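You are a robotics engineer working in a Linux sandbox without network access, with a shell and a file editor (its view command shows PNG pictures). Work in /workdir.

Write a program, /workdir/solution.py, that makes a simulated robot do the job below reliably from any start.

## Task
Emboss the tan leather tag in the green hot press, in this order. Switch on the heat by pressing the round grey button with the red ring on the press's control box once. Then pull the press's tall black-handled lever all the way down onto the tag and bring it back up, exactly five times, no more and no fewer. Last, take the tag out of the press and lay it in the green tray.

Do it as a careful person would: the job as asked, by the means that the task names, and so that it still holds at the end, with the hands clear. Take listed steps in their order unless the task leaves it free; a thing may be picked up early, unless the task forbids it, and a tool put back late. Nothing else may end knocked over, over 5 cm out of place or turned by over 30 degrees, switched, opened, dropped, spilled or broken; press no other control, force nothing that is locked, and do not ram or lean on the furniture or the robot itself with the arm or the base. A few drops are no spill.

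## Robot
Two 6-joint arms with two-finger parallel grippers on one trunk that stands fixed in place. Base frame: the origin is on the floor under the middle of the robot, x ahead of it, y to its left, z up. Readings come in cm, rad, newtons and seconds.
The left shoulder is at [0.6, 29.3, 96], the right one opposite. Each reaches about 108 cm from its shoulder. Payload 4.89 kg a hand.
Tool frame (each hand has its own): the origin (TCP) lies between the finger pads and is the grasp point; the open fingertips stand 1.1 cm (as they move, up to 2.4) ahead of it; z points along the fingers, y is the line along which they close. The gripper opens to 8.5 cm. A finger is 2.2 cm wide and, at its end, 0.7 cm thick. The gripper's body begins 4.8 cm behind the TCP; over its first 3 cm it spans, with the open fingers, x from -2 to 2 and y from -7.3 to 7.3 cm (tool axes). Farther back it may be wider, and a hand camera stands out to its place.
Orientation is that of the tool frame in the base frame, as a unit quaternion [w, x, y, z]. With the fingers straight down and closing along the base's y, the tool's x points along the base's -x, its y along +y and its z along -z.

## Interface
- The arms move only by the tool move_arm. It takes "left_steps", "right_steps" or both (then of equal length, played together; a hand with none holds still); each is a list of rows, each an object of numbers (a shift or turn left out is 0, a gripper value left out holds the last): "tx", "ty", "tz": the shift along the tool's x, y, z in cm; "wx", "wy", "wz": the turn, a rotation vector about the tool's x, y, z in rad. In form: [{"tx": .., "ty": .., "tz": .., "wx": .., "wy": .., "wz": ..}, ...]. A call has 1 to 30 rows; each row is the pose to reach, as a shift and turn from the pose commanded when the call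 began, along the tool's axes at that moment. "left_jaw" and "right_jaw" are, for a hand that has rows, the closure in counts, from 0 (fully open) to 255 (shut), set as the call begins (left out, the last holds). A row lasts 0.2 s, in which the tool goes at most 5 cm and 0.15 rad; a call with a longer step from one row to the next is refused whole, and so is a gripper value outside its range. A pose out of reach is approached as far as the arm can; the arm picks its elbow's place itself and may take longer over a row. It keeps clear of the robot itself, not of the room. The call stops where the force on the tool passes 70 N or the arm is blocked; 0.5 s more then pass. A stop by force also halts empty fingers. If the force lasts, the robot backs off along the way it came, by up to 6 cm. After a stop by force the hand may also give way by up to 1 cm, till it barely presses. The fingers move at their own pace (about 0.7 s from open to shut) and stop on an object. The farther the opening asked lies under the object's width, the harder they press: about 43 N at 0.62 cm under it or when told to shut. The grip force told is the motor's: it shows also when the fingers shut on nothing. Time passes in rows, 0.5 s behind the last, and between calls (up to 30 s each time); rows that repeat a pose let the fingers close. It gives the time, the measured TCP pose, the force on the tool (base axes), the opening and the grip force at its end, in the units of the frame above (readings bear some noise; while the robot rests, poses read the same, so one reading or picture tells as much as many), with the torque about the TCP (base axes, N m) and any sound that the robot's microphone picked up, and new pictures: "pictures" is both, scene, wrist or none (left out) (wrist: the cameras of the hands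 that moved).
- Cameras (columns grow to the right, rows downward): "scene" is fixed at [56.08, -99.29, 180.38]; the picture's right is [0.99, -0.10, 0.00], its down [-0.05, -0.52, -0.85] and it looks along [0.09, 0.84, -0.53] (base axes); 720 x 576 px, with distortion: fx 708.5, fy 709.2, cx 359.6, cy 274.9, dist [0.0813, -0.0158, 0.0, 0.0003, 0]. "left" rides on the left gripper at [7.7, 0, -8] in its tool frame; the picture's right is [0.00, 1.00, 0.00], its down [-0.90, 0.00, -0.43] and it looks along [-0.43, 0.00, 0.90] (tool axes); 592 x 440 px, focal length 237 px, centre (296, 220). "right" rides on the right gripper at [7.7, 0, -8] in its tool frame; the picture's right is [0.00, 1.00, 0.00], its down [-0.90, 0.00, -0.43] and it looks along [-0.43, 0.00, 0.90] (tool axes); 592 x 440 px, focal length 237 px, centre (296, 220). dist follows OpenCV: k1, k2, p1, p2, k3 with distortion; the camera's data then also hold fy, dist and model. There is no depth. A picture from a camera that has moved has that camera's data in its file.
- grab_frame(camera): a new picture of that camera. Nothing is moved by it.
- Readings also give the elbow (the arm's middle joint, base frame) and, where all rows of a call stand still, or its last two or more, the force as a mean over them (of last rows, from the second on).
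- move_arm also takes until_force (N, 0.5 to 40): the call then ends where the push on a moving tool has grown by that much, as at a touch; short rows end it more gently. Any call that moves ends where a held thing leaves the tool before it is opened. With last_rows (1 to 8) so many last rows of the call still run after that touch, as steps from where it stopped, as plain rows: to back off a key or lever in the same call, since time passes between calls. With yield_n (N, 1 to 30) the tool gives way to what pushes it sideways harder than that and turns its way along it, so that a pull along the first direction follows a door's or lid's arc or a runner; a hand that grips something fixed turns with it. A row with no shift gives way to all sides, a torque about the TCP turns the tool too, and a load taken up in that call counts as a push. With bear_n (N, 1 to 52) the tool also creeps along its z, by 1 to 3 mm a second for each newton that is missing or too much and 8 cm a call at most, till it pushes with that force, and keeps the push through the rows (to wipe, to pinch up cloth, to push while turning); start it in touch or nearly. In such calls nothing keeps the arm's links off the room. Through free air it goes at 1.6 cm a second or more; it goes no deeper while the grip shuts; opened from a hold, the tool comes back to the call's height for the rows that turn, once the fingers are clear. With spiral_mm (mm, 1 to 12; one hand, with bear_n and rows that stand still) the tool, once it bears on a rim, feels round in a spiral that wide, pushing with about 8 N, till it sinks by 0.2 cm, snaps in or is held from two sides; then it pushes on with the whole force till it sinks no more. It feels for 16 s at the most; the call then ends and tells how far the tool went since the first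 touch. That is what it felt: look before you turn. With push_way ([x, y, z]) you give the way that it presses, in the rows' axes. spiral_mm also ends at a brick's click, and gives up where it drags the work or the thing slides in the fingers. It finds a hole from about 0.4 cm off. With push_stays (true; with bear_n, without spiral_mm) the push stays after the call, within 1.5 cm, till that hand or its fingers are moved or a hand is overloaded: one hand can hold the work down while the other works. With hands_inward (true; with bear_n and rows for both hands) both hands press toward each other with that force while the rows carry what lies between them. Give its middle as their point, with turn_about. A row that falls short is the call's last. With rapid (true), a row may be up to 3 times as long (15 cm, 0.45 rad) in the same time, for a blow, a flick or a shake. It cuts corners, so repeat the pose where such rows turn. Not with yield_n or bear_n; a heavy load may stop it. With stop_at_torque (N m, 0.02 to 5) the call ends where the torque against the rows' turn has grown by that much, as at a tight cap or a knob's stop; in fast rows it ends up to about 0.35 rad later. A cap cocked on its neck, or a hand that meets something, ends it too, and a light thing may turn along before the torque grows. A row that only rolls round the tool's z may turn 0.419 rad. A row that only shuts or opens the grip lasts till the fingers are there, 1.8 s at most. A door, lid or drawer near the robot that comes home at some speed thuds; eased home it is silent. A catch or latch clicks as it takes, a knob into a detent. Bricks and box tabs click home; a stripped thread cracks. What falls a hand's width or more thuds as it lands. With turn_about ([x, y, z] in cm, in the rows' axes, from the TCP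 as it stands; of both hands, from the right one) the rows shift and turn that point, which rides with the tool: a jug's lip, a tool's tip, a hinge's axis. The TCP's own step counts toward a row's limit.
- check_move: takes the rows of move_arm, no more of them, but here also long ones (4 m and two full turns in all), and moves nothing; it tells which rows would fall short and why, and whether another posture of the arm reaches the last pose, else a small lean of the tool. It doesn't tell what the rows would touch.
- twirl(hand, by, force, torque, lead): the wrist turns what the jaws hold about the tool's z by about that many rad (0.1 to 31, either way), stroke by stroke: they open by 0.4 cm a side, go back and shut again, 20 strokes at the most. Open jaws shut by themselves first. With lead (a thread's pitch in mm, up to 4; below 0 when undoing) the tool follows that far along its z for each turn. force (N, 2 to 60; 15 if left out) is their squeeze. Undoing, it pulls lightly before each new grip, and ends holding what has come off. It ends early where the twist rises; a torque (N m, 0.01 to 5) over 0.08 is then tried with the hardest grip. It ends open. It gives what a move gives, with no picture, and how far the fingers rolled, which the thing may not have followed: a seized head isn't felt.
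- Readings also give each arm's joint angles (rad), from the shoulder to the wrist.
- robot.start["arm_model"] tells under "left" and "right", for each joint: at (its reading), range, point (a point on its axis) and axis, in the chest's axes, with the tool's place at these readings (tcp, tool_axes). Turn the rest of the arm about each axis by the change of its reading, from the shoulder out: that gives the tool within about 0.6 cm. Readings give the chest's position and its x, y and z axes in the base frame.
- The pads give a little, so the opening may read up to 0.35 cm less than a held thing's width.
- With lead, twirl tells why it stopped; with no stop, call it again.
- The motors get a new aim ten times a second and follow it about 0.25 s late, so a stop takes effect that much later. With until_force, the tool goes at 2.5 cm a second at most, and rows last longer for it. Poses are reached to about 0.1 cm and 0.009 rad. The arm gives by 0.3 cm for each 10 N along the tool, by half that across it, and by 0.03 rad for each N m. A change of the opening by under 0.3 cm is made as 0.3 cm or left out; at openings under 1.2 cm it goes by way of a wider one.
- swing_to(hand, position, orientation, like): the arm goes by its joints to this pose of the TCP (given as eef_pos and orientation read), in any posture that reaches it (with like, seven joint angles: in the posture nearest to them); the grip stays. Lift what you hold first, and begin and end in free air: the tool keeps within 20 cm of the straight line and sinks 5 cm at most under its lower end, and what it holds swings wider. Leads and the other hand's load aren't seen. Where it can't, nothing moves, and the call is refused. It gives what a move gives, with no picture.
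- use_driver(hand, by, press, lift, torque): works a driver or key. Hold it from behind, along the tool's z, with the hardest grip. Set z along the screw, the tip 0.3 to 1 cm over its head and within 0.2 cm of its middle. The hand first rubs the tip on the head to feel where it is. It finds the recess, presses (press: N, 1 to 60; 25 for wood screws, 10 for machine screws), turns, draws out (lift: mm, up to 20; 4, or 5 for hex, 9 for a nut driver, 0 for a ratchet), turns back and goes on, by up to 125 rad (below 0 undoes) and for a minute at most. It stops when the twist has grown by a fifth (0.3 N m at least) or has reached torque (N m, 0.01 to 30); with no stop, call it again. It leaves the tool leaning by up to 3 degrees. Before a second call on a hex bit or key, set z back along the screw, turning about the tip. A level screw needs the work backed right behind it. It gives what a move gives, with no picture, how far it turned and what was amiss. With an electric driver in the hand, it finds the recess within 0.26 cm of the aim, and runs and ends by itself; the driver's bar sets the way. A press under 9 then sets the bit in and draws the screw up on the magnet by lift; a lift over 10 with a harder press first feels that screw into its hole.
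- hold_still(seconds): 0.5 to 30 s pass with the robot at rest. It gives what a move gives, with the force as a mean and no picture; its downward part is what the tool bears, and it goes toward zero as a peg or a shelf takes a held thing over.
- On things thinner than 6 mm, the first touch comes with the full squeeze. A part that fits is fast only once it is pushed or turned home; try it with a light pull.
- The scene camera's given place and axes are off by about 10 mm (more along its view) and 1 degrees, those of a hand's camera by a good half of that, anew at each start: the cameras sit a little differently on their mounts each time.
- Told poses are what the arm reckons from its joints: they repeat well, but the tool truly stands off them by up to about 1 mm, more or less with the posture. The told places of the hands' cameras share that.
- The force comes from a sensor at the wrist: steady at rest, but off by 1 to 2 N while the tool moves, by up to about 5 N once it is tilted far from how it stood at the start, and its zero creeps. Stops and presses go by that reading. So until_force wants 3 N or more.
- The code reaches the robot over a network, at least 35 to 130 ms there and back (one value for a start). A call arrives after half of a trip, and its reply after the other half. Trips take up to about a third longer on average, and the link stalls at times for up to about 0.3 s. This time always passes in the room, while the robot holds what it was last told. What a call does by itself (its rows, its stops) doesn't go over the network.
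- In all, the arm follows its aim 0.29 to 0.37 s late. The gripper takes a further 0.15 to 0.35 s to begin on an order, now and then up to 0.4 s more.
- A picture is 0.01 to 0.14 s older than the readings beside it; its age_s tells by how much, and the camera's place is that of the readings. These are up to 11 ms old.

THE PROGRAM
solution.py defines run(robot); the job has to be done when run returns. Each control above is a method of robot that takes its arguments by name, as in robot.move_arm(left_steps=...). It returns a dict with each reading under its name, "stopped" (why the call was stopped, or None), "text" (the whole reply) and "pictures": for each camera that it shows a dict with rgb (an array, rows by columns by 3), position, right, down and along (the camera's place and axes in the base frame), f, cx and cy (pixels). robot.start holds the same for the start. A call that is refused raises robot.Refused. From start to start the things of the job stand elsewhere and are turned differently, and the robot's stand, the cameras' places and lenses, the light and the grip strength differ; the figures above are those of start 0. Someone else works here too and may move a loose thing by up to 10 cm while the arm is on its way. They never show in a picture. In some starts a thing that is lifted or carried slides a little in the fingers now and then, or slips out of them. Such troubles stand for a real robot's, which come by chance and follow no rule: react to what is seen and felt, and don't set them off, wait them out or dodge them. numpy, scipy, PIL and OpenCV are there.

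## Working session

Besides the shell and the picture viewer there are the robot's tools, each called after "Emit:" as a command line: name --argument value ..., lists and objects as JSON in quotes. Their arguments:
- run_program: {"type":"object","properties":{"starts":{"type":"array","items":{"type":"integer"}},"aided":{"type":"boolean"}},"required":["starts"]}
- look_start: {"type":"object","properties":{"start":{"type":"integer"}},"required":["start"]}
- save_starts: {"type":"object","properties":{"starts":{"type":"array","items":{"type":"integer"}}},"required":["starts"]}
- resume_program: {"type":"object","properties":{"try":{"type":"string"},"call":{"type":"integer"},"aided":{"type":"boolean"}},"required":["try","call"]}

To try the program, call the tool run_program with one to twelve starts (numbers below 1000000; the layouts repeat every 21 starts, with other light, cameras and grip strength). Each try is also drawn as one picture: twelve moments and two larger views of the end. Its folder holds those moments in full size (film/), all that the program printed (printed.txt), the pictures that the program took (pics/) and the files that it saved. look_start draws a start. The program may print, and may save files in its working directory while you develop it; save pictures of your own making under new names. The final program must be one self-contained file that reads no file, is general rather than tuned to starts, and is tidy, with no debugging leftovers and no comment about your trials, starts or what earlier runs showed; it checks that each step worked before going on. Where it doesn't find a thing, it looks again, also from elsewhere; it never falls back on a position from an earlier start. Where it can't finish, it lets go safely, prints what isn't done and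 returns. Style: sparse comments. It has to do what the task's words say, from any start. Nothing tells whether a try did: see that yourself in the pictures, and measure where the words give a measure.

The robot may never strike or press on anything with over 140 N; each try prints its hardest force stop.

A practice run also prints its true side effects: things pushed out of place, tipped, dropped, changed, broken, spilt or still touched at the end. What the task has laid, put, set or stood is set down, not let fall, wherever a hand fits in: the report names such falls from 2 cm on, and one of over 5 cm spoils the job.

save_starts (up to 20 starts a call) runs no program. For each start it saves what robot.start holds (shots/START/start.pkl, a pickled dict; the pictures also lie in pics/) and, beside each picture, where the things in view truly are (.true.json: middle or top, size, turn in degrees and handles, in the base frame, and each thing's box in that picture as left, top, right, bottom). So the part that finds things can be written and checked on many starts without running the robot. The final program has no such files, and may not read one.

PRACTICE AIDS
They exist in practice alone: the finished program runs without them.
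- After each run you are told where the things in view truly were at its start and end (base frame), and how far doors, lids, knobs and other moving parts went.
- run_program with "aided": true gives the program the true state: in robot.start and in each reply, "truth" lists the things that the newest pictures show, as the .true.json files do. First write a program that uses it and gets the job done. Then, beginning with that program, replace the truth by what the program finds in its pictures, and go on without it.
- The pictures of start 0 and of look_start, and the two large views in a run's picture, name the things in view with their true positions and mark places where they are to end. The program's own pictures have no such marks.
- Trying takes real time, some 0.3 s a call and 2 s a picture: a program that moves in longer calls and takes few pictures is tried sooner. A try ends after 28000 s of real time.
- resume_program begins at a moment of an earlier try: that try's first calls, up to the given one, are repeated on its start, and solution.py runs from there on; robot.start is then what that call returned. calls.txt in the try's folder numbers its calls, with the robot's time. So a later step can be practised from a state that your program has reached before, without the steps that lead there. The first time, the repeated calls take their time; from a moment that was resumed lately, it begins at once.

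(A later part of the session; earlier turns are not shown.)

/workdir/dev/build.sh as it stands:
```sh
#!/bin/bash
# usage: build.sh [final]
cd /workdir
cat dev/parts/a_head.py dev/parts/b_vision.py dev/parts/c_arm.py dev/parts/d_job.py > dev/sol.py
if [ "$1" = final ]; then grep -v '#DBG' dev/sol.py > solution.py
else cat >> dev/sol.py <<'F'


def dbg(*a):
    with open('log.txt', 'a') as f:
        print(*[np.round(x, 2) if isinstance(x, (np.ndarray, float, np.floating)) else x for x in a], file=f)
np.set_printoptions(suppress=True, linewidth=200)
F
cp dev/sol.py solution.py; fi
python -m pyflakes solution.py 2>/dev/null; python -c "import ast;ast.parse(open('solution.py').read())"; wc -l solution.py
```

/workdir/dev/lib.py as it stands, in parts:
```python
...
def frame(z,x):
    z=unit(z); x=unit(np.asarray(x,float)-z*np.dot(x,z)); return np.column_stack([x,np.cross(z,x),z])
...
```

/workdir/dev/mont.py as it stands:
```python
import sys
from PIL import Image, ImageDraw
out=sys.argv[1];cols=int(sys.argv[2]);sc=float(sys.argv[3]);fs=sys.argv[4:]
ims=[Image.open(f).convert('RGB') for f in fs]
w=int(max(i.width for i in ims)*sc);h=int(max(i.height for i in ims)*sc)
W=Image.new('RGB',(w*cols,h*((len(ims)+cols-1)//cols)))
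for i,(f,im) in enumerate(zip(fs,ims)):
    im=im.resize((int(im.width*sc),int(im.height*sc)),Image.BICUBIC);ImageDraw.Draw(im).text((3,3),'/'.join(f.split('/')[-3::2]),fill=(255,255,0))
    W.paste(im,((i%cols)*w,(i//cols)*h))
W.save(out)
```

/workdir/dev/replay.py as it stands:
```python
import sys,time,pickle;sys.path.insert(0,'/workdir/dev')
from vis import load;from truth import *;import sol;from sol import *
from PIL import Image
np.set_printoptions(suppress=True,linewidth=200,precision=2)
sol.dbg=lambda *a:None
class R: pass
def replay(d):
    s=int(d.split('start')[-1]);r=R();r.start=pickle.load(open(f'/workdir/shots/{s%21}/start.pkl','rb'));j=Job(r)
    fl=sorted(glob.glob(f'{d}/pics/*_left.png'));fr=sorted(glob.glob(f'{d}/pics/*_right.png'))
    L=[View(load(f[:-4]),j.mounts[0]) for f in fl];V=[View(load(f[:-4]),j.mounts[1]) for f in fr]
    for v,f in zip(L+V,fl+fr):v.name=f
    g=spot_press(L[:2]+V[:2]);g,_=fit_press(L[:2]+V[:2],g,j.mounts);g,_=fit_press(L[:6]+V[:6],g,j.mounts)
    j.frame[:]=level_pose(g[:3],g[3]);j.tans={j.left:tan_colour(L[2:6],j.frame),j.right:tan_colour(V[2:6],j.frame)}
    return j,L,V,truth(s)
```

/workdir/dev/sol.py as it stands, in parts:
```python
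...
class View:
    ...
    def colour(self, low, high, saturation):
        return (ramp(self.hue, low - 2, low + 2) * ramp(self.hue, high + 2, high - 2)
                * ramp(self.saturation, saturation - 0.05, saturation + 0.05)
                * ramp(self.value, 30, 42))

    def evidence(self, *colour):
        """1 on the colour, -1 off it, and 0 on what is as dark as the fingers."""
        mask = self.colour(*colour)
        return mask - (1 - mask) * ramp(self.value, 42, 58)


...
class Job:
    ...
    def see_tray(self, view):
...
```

Emit:
run_program --starts '[210,211,212,213,214,215,216,217,218,219,220]'

```text
start 210: the program ran to its end; ended at 329 s after 199 calls; force stops 0; side effects: none; picture: runs/017_start210/film.png
truly, at the start (base frame, cm): press lever middle [88.8, 3.0, 116.6], turned to -0.0 degrees (shut 0.0, open 90.0); tan leather tag middle [82.5, -4.4, 78.3], turned -138.0 degrees; tray for finished tags top [65.9, 35.7, 74.8], turned -10.0 degrees
truly, at the end (base frame, cm): heat switch of the press middle [83.0, -16.5, 79.0], slid to -0.0 (shut 0.0, open 0.2); press lever middle [88.8, 3.0, 116.6], turned to -0.0 degrees (shut 0.0, open 90.0); tan leather tag middle [61.6, 37.3, 75.1], turned 160.0 degrees; tray for finished tags top [65.9, 35.7, 74.8], turned -10.0 degrees; tray for finished tags middle [65.9, 35.7, 75.7], turned -10.0 degrees; tray of blank tags middle [67.5, -47.0, 75.7], turned 0.0 degrees; heated die middle [82.0, -2.0, 91.3], slid to 0.0 (shut 0.0, open 6.9); temperature dial of the press middle [81.9, -26.5, 79.3], turned to 0.0 degrees (shut 0.0, open 270.0)
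truly, parts that move: press lever turns from 0 (shut) to 90 (open) degrees: -0 at the start, -0 to 86.2 on the way, -0 at the end; heated die slides from 0 (shut) to 69 (open) mm: -0 at the start, -0 to 66.1 on the way, 0 at the end; temperature dial of the press turns from 0 (shut) to 270 (open) degrees: 0 at the start, 0 to 0 on the way, 0 at the end; heat switch of the press slides from 0 (shut) to 2 (open) mm: -0 at the start, -0 to 0.9 on the way, -0 at the end
Trying again: the tray was not seen under the hand.
Trying again: the tray was not seen under the hand.
Done: heat on, 5 strokes made, tag in the green tray.

start 211: the program ran to its end; ended at 257 s after 146 calls; force stops 0; side effects: none; picture: runs/017_start211/film.png
truly, at the start (base frame, cm): press lever middle [88.8, -2.0, 116.6], turned to -0.0 degrees (shut 0.0, open 90.0); tan leather tag middle [83.3, -5.5, 78.3], turned -158.0 degrees; tray for finished tags top [74.7, 25.0, 74.8], turned -108.0 degrees
truly, at the end (base frame, cm): heat switch of the press middle [83.0, -21.5, 79.0], slid to -0.0 (shut 0.0, open 0.2); press lever middle [88.8, -2.0, 116.6], turned to -0.0 degrees (shut 0.0, open 90.0); tan leather tag middle [74.7, 25.1, 75.1], turned 160.0 degrees; tray for finished tags top [74.7, 25.0, 74.8], turned -108.0 degrees; tray for finished tags middle [74.7, 25.0, 75.7], turned -108.0 degrees; tray of blank tags middle [73.0, -44.9, 75.7], turned 0.0 degrees; heated die middle [82.0, -7.0, 91.3], slid to 0.0 (shut 0.0, open 6.9); temperature dial of the press middle [81.9, -31.5, 79.3], turned to 0.0 degrees (shut 0.0, open 270.0)
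truly, parts that move: press lever turns from 0 (shut) to 90 (open) degrees: -0 at the start, -0 to 86.2 on the way, -0 at the end; heated die slides from 0 (shut) to 69 (open) mm: -0 at the start, -0 to 66.1 on the way, 0 at the end; temperature dial of the press turns from 0 (shut) to 270 (open) degrees: 0 at the start, 0 to 0 on the way, 0 at the end; heat switch of the press slides from 0 (shut) to 2 (open) mm: -0 at the start, -0 to 1 on the way, -0 at the end
Done: heat on, 5 strokes made, tag in the green tray.

start 212: the program ran to its end; ended at 282 s after 158 calls; force stops 0; side effects: none; picture: runs/017_start212/film.png
truly, at the start (base frame, cm): heat switch of the press middle [83.0, -21.5, 79.0], slid to -0.0 (shut 0.0, open 0.2); press lever middle [88.8, -2.0, 116.6], turned to -0.0 degrees (shut 0.0, open 90.0); tan leather tag middle [83.0, -9.5, 78.3], turned -138.0 degrees; tray for finished tags top [82.0, 31.1, 74.8], turned 126.0 degrees
truly, at the end (base frame, cm): heat switch of the press middle [83.0, -21.5, 79.0], slid to -0.0 (shut 0.0, open 0.2); press lever middle [88.8, -2.0, 116.6], turned to -0.0 degrees (shut 0.0, open 90.0); tan leather tag middle [81.5, 30.8, 75.1], turned 130.0 degrees; tray for finished tags top [82.0, 31.1, 74.8], turned 126.0 degrees; tray of blank tags middle [73.0, -45.8, 75.7], turned 0.0 degrees; heated die middle [82.0, -7.0, 91.3], slid to 0.0 (shut 0.0, open 6.9); tray for finished tags middle [82.0, 31.1, 75.7], turned 126.0 degrees; temperature dial of the press middle [81.9, -31.5, 79.3], turned to 0.0 degrees (shut 0.0, open 270.0)
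truly, parts that move: heat switch of the press slides from 0 (shut) to 2 (open) mm: -0 at the start, -0 to 1 on the way, -0 at the end; press lever turns from 0 (shut) to 90 (open) degrees: -0 at the start, -0 to 86.2 on the way, -0 at the end; heated die slides from 0 (shut) to 69 (open) mm: -0 at the start, -0 to 66.1 on the way, 0 at the end; temperature dial of the press turns from 0 (shut) to 270 (open) degrees: 0 at the start, 0 to 0 on the way, 0 at the end; glue scale tare button slides from 0 (shut) to 2 (open) mm: -0 at the start, -0 to -0 on the way, -0 at the end
Done: heat on, 5 strokes made, tag in the green tray.

start 213: the program ran to its end; ended at 292 s after 159 calls; force stops 0; side effects: none; picture: runs/017_start213/film.png
truly, at the start (base frame, cm): heat switch of the press middle [83.0, -26.5, 79.0], slid to -0.0 (shut 0.0, open 0.2); press lever middle [88.8, -7.0, 116.6], turned to -0.0 degrees (shut 0.0, open 90.0); tan leather tag middle [82.4, -14.4, 78.3], turned 91.0 degrees; tray for finished tags top [90.8, 19.7, 74.8], turned 108.0 degrees
truly, at the end (base frame, cm): heat switch of the press middle [83.0, -26.5, 79.0], slid to -0.0 (shut 0.0, open 0.2); press lever middle [88.8, -7.0, 116.6], turned to -0.0 degrees (shut 0.0, open 90.0); tan leather tag middle [91.8, 19.9, 75.1], turned -161.0 degrees; tray for finished tags top [90.8, 19.7, 74.8], turned 108.0 degrees; heated die middle [82.0, -12.0, 91.3], slid to 0.0 (shut 0.0, open 6.9); temperature dial of the press middle [81.9, -36.5, 79.3], turned to 0.0 degrees (shut 0.0, open 270.0); tray for finished tags middle [90.8, 19.7, 75.7], turned 108.0 degrees; tray of blank tags middle [83.4, -57.0, 75.7], turned 0.0 degrees
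truly, parts that move: heat switch of the press slides from 0 (shut) to 2 (open) mm: -0 at the start, -0 to 1 on the way, -0 at the end; press lever turns from 0 (shut) to 90 (open) degrees: -0 at the start, -0 to 86.2 on the way, -0 at the end; heated die slides from 0 (shut) to 69 (open) mm: -0 at the start, -0 to 66.1 on the way, 0 at the end; temperature dial of the press turns from 0 (shut) to 270 (open) degrees: 0 at the start, 0 to 0 on the way, 0 at the end
Done: heat on, 5 strokes made, tag in the green tray.

start 214: the program ran to its end; ended at 257 s after 145 calls; force stops 0; side effects: none; picture: runs/017_start214/film.png
truly, at the start (base frame, cm): heat switch of the press middle [83.0, -21.5, 79.0], slid to -0.0 (shut 0.0, open 0.2); press lever middle [88.8, -2.0, 116.6], turned to -0.0 degrees (shut 0.0, open 90.0); tan leather tag middle [84.5, -6.2, 78.3], turned -140.0 degrees; tray for finished tags top [68.7, 22.4, 74.8], turned 79.0 degrees
truly, at the end (base frame, cm): heat switch of the press middle [83.0, -21.5, 79.0], slid to -0.0 (shut 0.0, open 0.2); press lever middle [88.8, -2.0, 116.6], turned to -0.0 degrees (shut 0.0, open 90.0); tan leather tag middle [68.5, 22.4, 75.1], turned 170.0 degrees; tray for finished tags top [68.7, 22.4, 74.8], turned 79.0 degrees; tray for finished tags middle [68.7, 22.4, 75.7], turned 79.0 degrees; heated die middle [82.0, -7.0, 91.3], slid to 0.0 (shut 0.0, open 6.9); temperature dial of the press middle [81.9, -31.5, 79.3], turned to 0.0 degrees (shut 0.0, open 270.0); tray of blank tags middle [79.1, -52.0, 75.7], turned 0.0 degrees
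truly, parts that move: heat switch of the press slides from 0 (shut) to 2 (open) mm: -0 at the start, -0 to 1.1 on the way, -0 at the end; press lever turns from 0 (shut) to 90 (open) degrees: -0 at the start, -0 to 86.2 on the way, -0 at the end; heated die slides from 0 (shut) to 69 (open) mm: -0 at the start, -0 to 66.1 on the way, 0 at the end; temperature dial of the press turns from 0 (shut) to 270 (open) degrees: 0 at the start, 0 to 0 on the way, 0 at the end
Done: heat on, 5 strokes made, tag in the green tray.

start 215: the program ran to its end; ended at 256 s after 145 calls; force stops 0; side effects: none; picture: runs/017_start215/film.png
truly, at the start (base frame, cm): press lever middle [88.8, -2.0, 116.6], turned to -0.0 degrees (shut 0.0, open 90.0); tan leather tag middle [82.9, -8.1, 78.3], turned 23.0 degrees; tray for finished tags top [67.2, 14.2, 74.8], turned 85.0 degrees
truly, at the end (base frame, cm): heat switch of the press middle [83.0, -21.5, 79.0], slid to -0.0 (shut 0.0, open 0.2); press lever middle [88.8, -2.0, 116.6], turned to -0.0 degrees (shut 0.0, open 90.0); tan leather tag middle [66.9, 14.1, 75.1], turned -20.0 degrees; tray for finished tags top [67.2, 14.2, 74.8], turned 85.0 degrees; tray for finished tags middle [67.2, 14.2, 75.7], turned 85.0 degrees; heated die middle [82.0, -7.0, 91.3], slid to 0.0 (shut 0.0, open 6.9); temperature dial of the press middle [81.9, -31.5, 79.3], turned to 0.0 degrees (shut 0.0, open 270.0); tray of blank tags middle [78.0, -52.0, 75.7], turned 0.0 degrees
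truly, parts that move: press lever turns from 0 (shut) to 90 (open) degrees: -0 at the start, -0 to 86.2 on the way, -0 at the end; heated die slides from 0 (shut) to 69 (open) mm: -0 at the start, -0 to 66.1 on the way, 0 at the end; temperature dial of the press turns from 0 (shut) to 270 (open) degrees: 0 at the start, 0 to 0 on the way, 0 at the end; heat switch of the press slides from 0 (shut) to 2 (open) mm: -0 at the start, -0 to 1 on the way, -0 at the end
Done: heat on, 5 strokes made, tag in the green tray.

start 216: the program ran to its end; ended at 280 s after 152 calls; force stops 0; side effects: none; picture: runs/017_start216/film.png
truly, at the start (base frame, cm): press lever middle [88.8, -2.0, 116.6], turned to -0.0 degrees (shut 0.0, open 90.0); tan leather tag middle [82.5, -3.7, 78.3], turned -176.0 degrees; tray for finished tags top [88.6, 15.5, 74.8], turned -179.0 degrees
truly, at the end (base frame, cm): heat switch of the press middle [83.0, -21.5, 79.0], slid to -0.0 (shut 0.0, open 0.2); press lever middle [88.8, -2.0, 116.6], turned to -0.0 degrees (shut 0.0, open 90.0); tan leather tag middle [88.4, 15.1, 75.1], turned 170.0 degrees; tray for finished tags top [88.6, 15.5, 74.8], turned -179.0 degrees; heated die middle [82.0, -7.0, 91.3], slid to 0.0 (shut 0.0, open 6.9); temperature dial of the press middle [81.9, -31.5, 79.3], turned to 0.0 degrees (shut 0.0, open 270.0); tray for finished tags middle [88.6, 15.5, 75.7], turned -179.0 degrees; tray of blank tags middle [73.0, -59.8, 75.7], turned 0.0 degrees
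truly, parts that move: press lever turns from 0 (shut) to 90 (open) degrees: -0 at the start, -0 to 86.2 on the way, -0 at the end; heated die slides from 0 (shut) to 69 (open) mm: -0 at the start, -0 to 66.1 on the way, 0 at the end; temperature dial of the press turns from 0 (shut) to 270 (open) degrees: 0 at the start, 0 to 0 on the way, 0 at the end; heat switch of the press slides from 0 (shut) to 2 (open) mm: -0 at the start, -0 to 1 on the way, -0 at the end
Done: heat on, 5 strokes made, tag in the green tray.

start 217: the program ran to its end; ended at 283 s after 147 calls; force stops 0; side effects: none; picture: runs/017_start217/film.png
truly, at the start (base frame, cm): heat switch of the press middle [83.0, -21.5, 79.0], slid to -0.0 (shut 0.0, open 0.2); press lever middle [88.8, -2.0, 116.6], turned to -0.0 degrees (shut 0.0, open 90.0); tan leather tag middle [82.9, -3.5, 78.3], turned 103.0 degrees; tray for finished tags top [94.3, 34.3, 74.8], turned 99.0 degrees
truly, at the end (base frame, cm): heat switch of the press middle [83.0, -21.5, 79.0], slid to -0.0 (shut 0.0, open 0.2); press lever middle [88.8, -2.0, 116.6], turned to -0.0 degrees (shut 0.0, open 90.0); tan leather tag middle [95.0, 34.8, 75.1], turned -170.0 degrees; tray for finished tags top [94.3, 34.3, 74.8], turned 99.0 degrees; heated die middle [82.0, -7.0, 91.3], slid to 0.0 (shut 0.0, open 6.9); temperature dial of the press middle [81.9, -31.5, 79.3], turned to 0.0 degrees (shut 0.0, open 270.0); tray of blank tags middle [76.5, -52.0, 75.7], turned 0.0 degrees
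truly, parts that move: heat switch of the press slides from 0 (shut) to 2 (open) mm: -0 at the start, -0 to 0.9 on the way, -0 at the end; press lever turns from 0 (shut) to 90 (open) degrees: -0 at the start, -0 to 86.2 on the way, -0 at the end; heated die slides from 0 (shut) to 69 (open) mm: -0 at the start, -0 to 66.1 on the way, 0 at the end; temperature dial of the press turns from 0 (shut) to 270 (open) degrees: 0 at the start, 0 to 0 on the way, 0 at the end
Done: heat on, 5 strokes made, tag in the green tray.

start 218: the program ran to its end; ended at 274 s after 152 calls; force stops 0; side effects: none; picture: runs/017_start218/film.png
truly, at the start (base frame, cm): heat switch of the press middle [83.0, -26.5, 79.0], slid to -0.0 (shut 0.0, open 0.2); press lever middle [88.8, -7.0, 116.6], turned to -0.0 degrees (shut 0.0, open 90.0); tan leather tag middle [83.2, -15.1, 78.3], turned 130.0 degrees; tray for finished tags top [77.5, 18.5, 74.8], turned -41.0 degrees
truly, at the end (base frame, cm): heat switch of the press middle [83.0, -26.5, 79.0], slid to -0.0 (shut 0.0, open 0.2); press lever middle [88.8, -7.0, 116.6], turned to -0.0 degrees (shut 0.0, open 90.0); tan leather tag middle [77.4, 18.4, 75.1], turned 140.0 degrees; tray for finished tags top [77.5, 18.5, 74.8], turned -41.0 degrees; tray for finished tags middle [77.5, 18.5, 75.7], turned -41.0 degrees; tray of blank tags middle [73.0, -49.6, 75.7], turned 0.0 degrees; heated die middle [82.0, -12.0, 91.3], slid to 0.0 (shut 0.0, open 6.9); temperature dial of the press middle [81.9, -36.5, 79.3], turned to 0.0 degrees (shut 0.0, open 270.0)
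truly, parts that move: heat switch of the press slides from 0 (shut) to 2 (open) mm: -0 at the start, -0 to 1.1 on the way, -0 at the end; press lever turns from 0 (shut) to 90 (open) degrees: -0 at the start, -0 to 86.2 on the way, -0 at the end; heated die slides from 0 (shut) to 69 (open) mm: -0 at the start, -0 to 66.1 on the way, 0 at the end; temperature dial of the press turns from 0 (shut) to 270 (open) degrees: 0 at the start, 0 to 0 on the way, 0 at the end
Done: heat on, 5 strokes made, tag in the green tray.

start 219: the program ran to its end; ended at 286 s after 164 calls; force stops 0; side effects: none; picture: runs/017_start219/film.png
truly, at the start (base frame, cm): heat switch of the press middle [83.0, -21.5, 79.0], slid to -0.0 (shut 0.0, open 0.2); press lever middle [88.8, -2.0, 116.6], turned to -0.0 degrees (shut 0.0, open 90.0); tan leather tag middle [79.5, -9.8, 78.3], turned 178.0 degrees; tray for finished tags top [75.5, 26.6, 74.8], turned 96.0 degrees
truly, at the end (base frame, cm): heat switch of the press middle [83.0, -21.5, 79.0], slid to -0.0 (shut 0.0, open 0.2); press lever middle [88.8, -2.0, 116.6], turned to -0.0 degrees (shut 0.0, open 90.0); tan leather tag middle [75.2, 26.5, 75.1], turned 170.0 degrees; tray for finished tags top [75.5, 26.6, 74.8], turned 96.0 degrees; tray for finished tags middle [75.5, 26.6, 75.7], turned 96.0 degrees; tray of blank tags middle [65.8, -52.0, 75.7], turned 0.0 degrees; heated die middle [82.0, -7.0, 91.3], slid to 0.0 (shut 0.0, open 6.9); temperature dial of the press middle [81.9, -31.5, 79.3], turned to 0.0 degrees (shut 0.0, open 270.0)
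truly, parts that move: heat switch of the press slides from 0 (shut) to 2 (open) mm: -0 at the start, -0 to 0.9 on the way, -0 at the end; press lever turns from 0 (shut) to 90 (open) degrees: -0 at the start, -0 to 86.2 on the way, -0 at the end; heated die slides from 0 (shut) to 69 (open) mm: -0 at the start, -0 to 66.1 on the way, 0 at the end; temperature dial of the press turns from 0 (shut) to 270 (open) degrees: 0 at the start, 0 to 0 on the way, 0 at the end
Trying again: the left arm did not arrive (stopped in row 2 (left hand): the held thing left the tool; the commanded pose is now the measured one).
Done: heat on, 5 strokes made, tag in the green tray.

start 220: the program ran to its end; ended at 276 s after 150 calls; force stops 0; side effects: none; picture: runs/017_start220/film.png
truly, at the start (base frame, cm): heat switch of the press middle [83.0, -16.5, 79.0], slid to -0.0 (shut 0.0, open 0.2); press lever middle [88.8, 3.0, 116.6], turned to -0.0 degrees (shut 0.0, open 90.0); tan leather tag middle [84.5, -1.4, 78.3], turned 161.0 degrees; tray for finished tags top [77.2, 30.9, 74.8], turned -163.0 degrees
truly, at the end (base frame, cm): heat switch of the press middle [83.0, -16.5, 79.0], slid to -0.0 (shut 0.0, open 0.2); press lever middle [88.8, 3.0, 116.6], turned to -0.0 degrees (shut 0.0, open 90.0); tan leather tag middle [76.8, 30.8, 75.1], turned -160.0 degrees; tray for finished tags top [77.2, 30.9, 74.8], turned -163.0 degrees; tray for finished tags middle [77.2, 30.9, 75.7], turned -163.0 degrees; tray of blank tags middle [65.2, -47.0, 75.7], turned 0.0 degrees; heated die middle [82.0, -2.0, 91.3], slid to 0.0 (shut 0.0, open 6.9); temperature dial of the press middle [81.9, -26.5, 79.3], turned to 0.0 degrees (shut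 0.0, open 270.0)
truly, parts that move: heat switch of the press slides from 0 (shut) to 2 (open) mm: -0 at the start, -0 to 1 on the way, -0 at the end; press lever turns from 0 (shut) to 90 (open) degrees: -0 at the start, -0 to 86.2 on the way, -0 at the end; heated die slides from 0 (shut) to 69 (open) mm: -0 at the start, -0 to 66.1 on the way, 0 at the end; temperature dial of the press turns from 0 (shut) to 270 (open) degrees: 0 at the start, 0 to 0 on the way, 0 at the end
Done: heat on, 5 strokes made, tag in the green tray.
```

View /workdir/runs/017_start210/film.png

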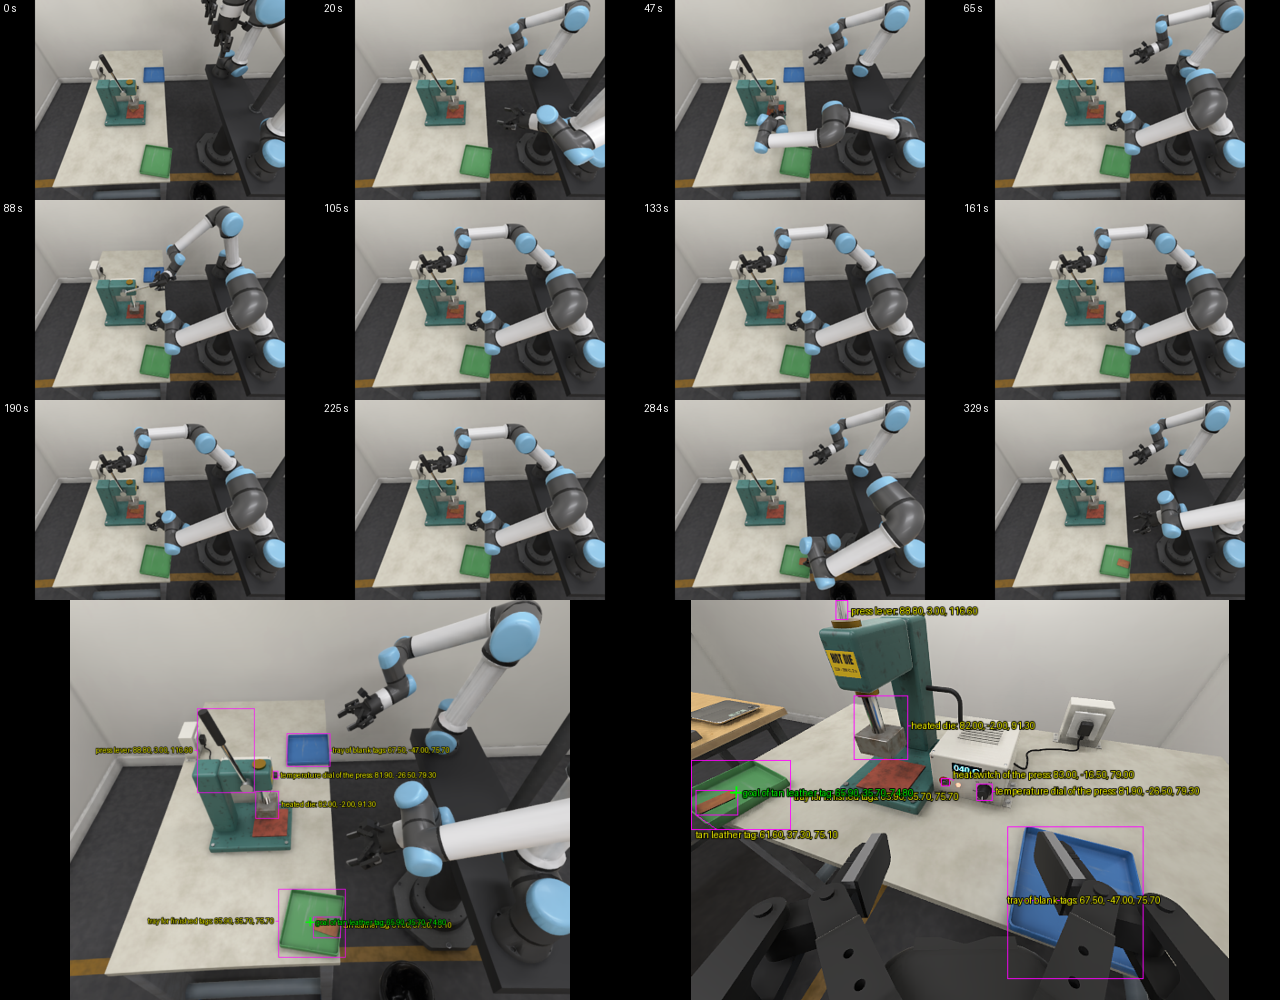

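```bash
cd /workdir && ls runs/017_start210/pics/*_left.png | tail -34 | tr '\n' ' '; python3 dev/mont.py /tmp/m.png 6 0.53 $(ls runs/017_start210/pics/*_left.png | tail -30)
```

```text
runs/017_start210/pics/037_left.png runs/017_start210/pics/049_left.png runs/017_start210/pics/075_left.png runs/017_start210/pics/095_left.png runs/017_start210/pics/114_left.png runs/017_start210/pics/134_left.png runs/017_start210/pics/158_left.png runs/017_start210/pics/160_left.png runs/017_start210/pics/162_left.png runs/017_start210/pics/170_left.png runs/017_start210/pics/172_left.png runs/017_start210/pics/175_left.png runs/017_start210/pics/177_left.png runs/017_start210/pics/179_left.png runs/017_start210/pics/181_left.png runs/017_start210/pics/183_left.png runs/017_start210/pics/185_left.png runs/017_start210/pics/190_left.png runs/017_start210/pics/192_left.png runs/017_start210/pics/194_left.png runs/017_start210/pics/196_left.png runs/017_start210/pics/198_left.png runs/017_start210/pics/206_left.png runs/017_start210/pics/208_left.png runs/017_start210/pics/211_left.png runs/017_start210/pics/213_left.png runs/017_start210/pics/215_left.png runs/017_start210/pics/217_left.png runs/017_start210/pics/219_left.png runs/017_start210/pics/221_left.png runs/017_start210/pics/227_left.png runs/017_start210/pics/229_left.png runs/017_start210/pics/231_left.png runs/017_start210/pics/233_left.png 
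```

View /tmp/m.png

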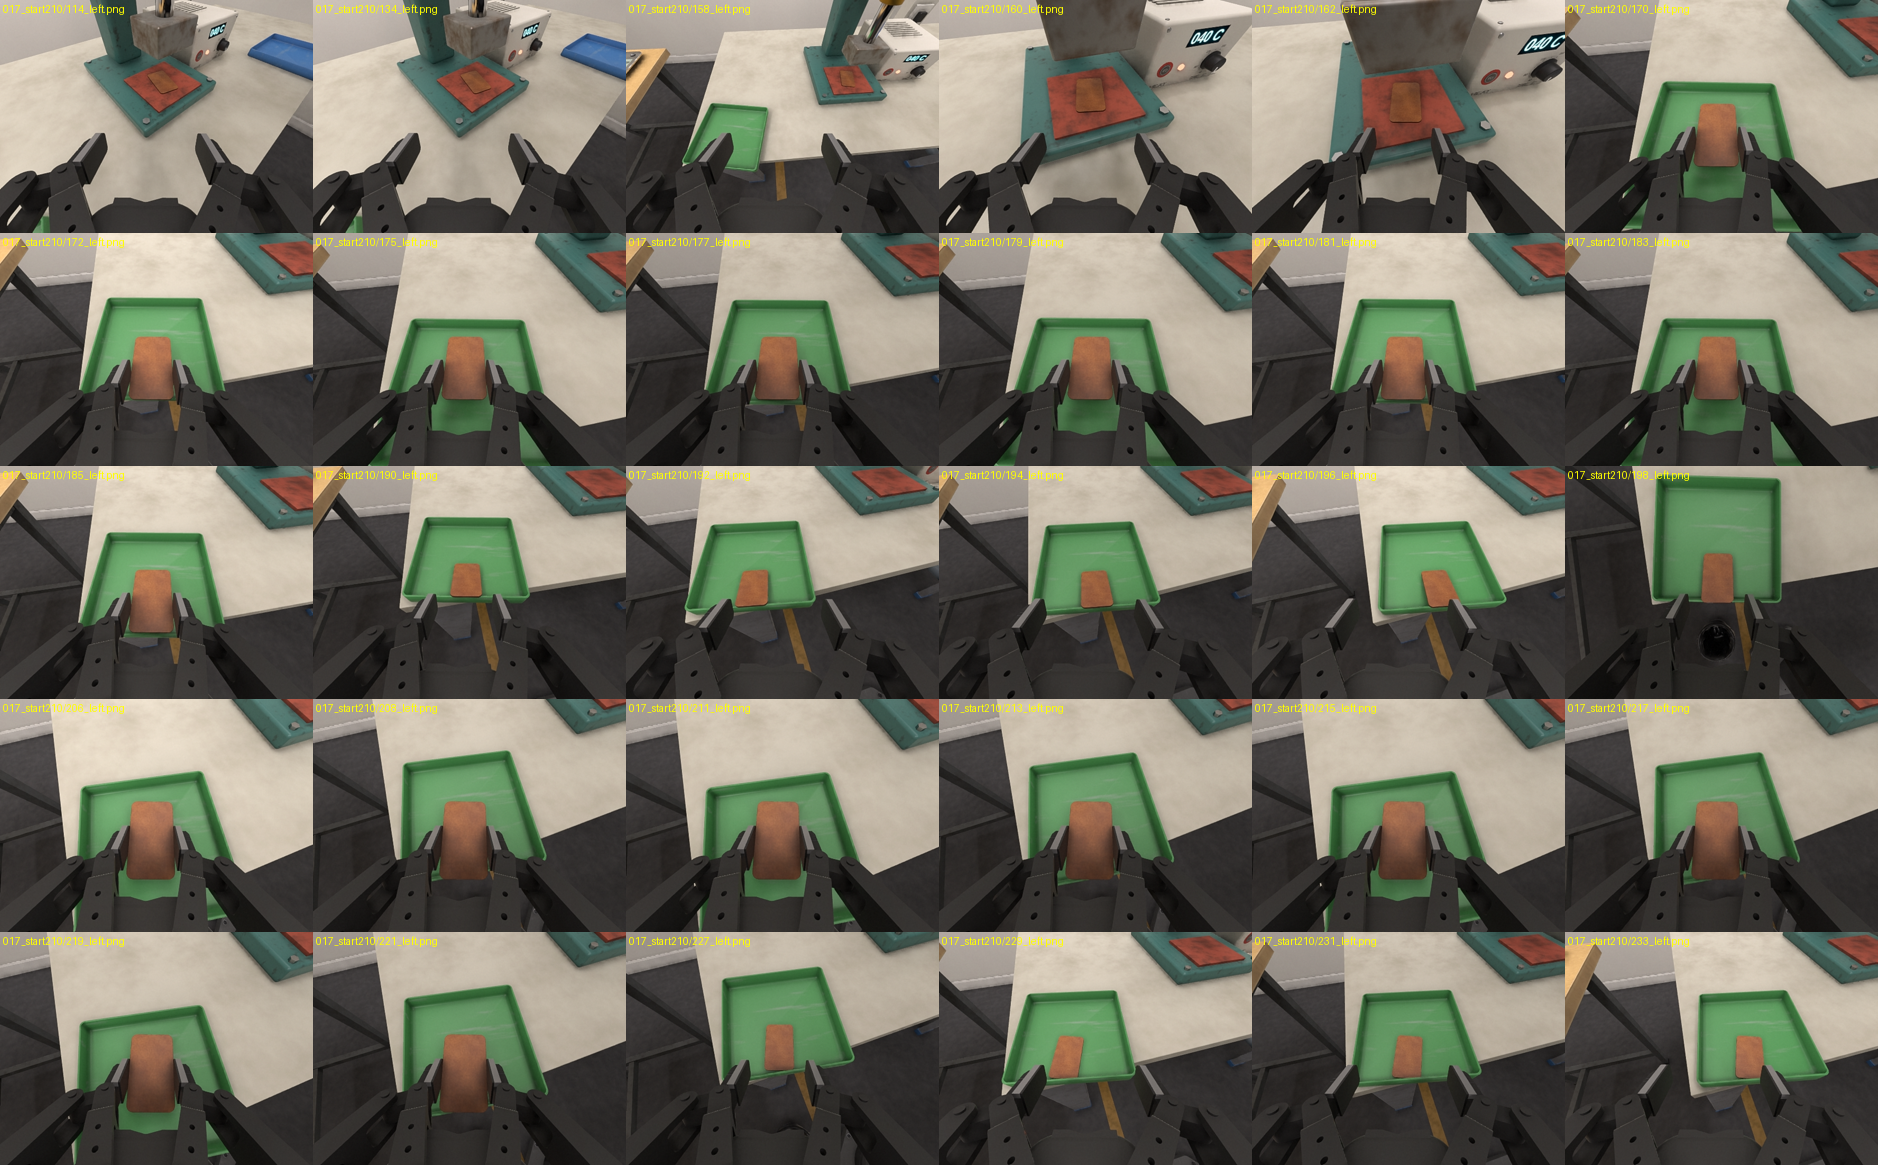

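```bash
cd /workdir && bash dev/build.sh && cat > dev/c3.py <<'E'
import sys;sys.path.insert(0,'/workdir/dev')
from replay import *
sol.dbg=lambda *a:print(*[np.round(x,2) if isinstance(x,(np.ndarray,float,np.floating)) else x for x in a])
j,L,V,tr=replay('/workdir/runs/017_start210')
print(j.tans.values(), j.frame[:3,3])
by={v.name[-12:-9]:v for v in L}
tiles=[]
for n in ('158','170','172','206','208','190'):
    v=by[n];print(n,end='');j.see_tray(v)
    g=v.evidence(95,140,0.28)*(1-v.colour(5,45,0.3))
    tiles.append(np.hstack([v.rgb,np.repeat((g[...,None]+1)*127,3,2)]))
    if n=='170':
        for p in [(200,200),(220,250),(380,250),(300,180),(290,350)]: print(p,v.hue[p[1],p[0]],v.saturation[p[1],p[0]],v.value[p[1],p[0]])
Image.fromarray(np.uint8(np.vstack(tiles[1:4]))).save('/tmp/m.png')
E
python3 dev/c3.py
```

```text
1099 solution.py
dict_values([(np.float32(15.628206), np.float32(34.128204), np.float32(0.34946114)), (np.float32(15.476676), np.float32(33.976677), np.float32(0.3448881))]) [81.97 -1.98 78.04]
158  tray [-16.06  37.71] 78.68 0.78 0.1
170  tray [-15.48  37.64] 79.12 0.48 0.19
(200, 200) 119.69943 0.36444876 148.33046
(220, 250) 111.62082 0.2748805 69.15474
(380, 250) 119.76294 0.32082507 151.48686
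(300, 180) 120.9028 0.3511748 147.12242
(290, 350) 118.58356 0.39541736 102.00783
172  tray [-15.59  37.61] 79.72 0.69 0.09
206  tray [-15.48  37.74] 77.47 0.41 0.24
208  tray [-15.72  37.59] 79.61 0.58 0.09
190  tray [-16.07  37.72] 79.37 0.87 0.04
```

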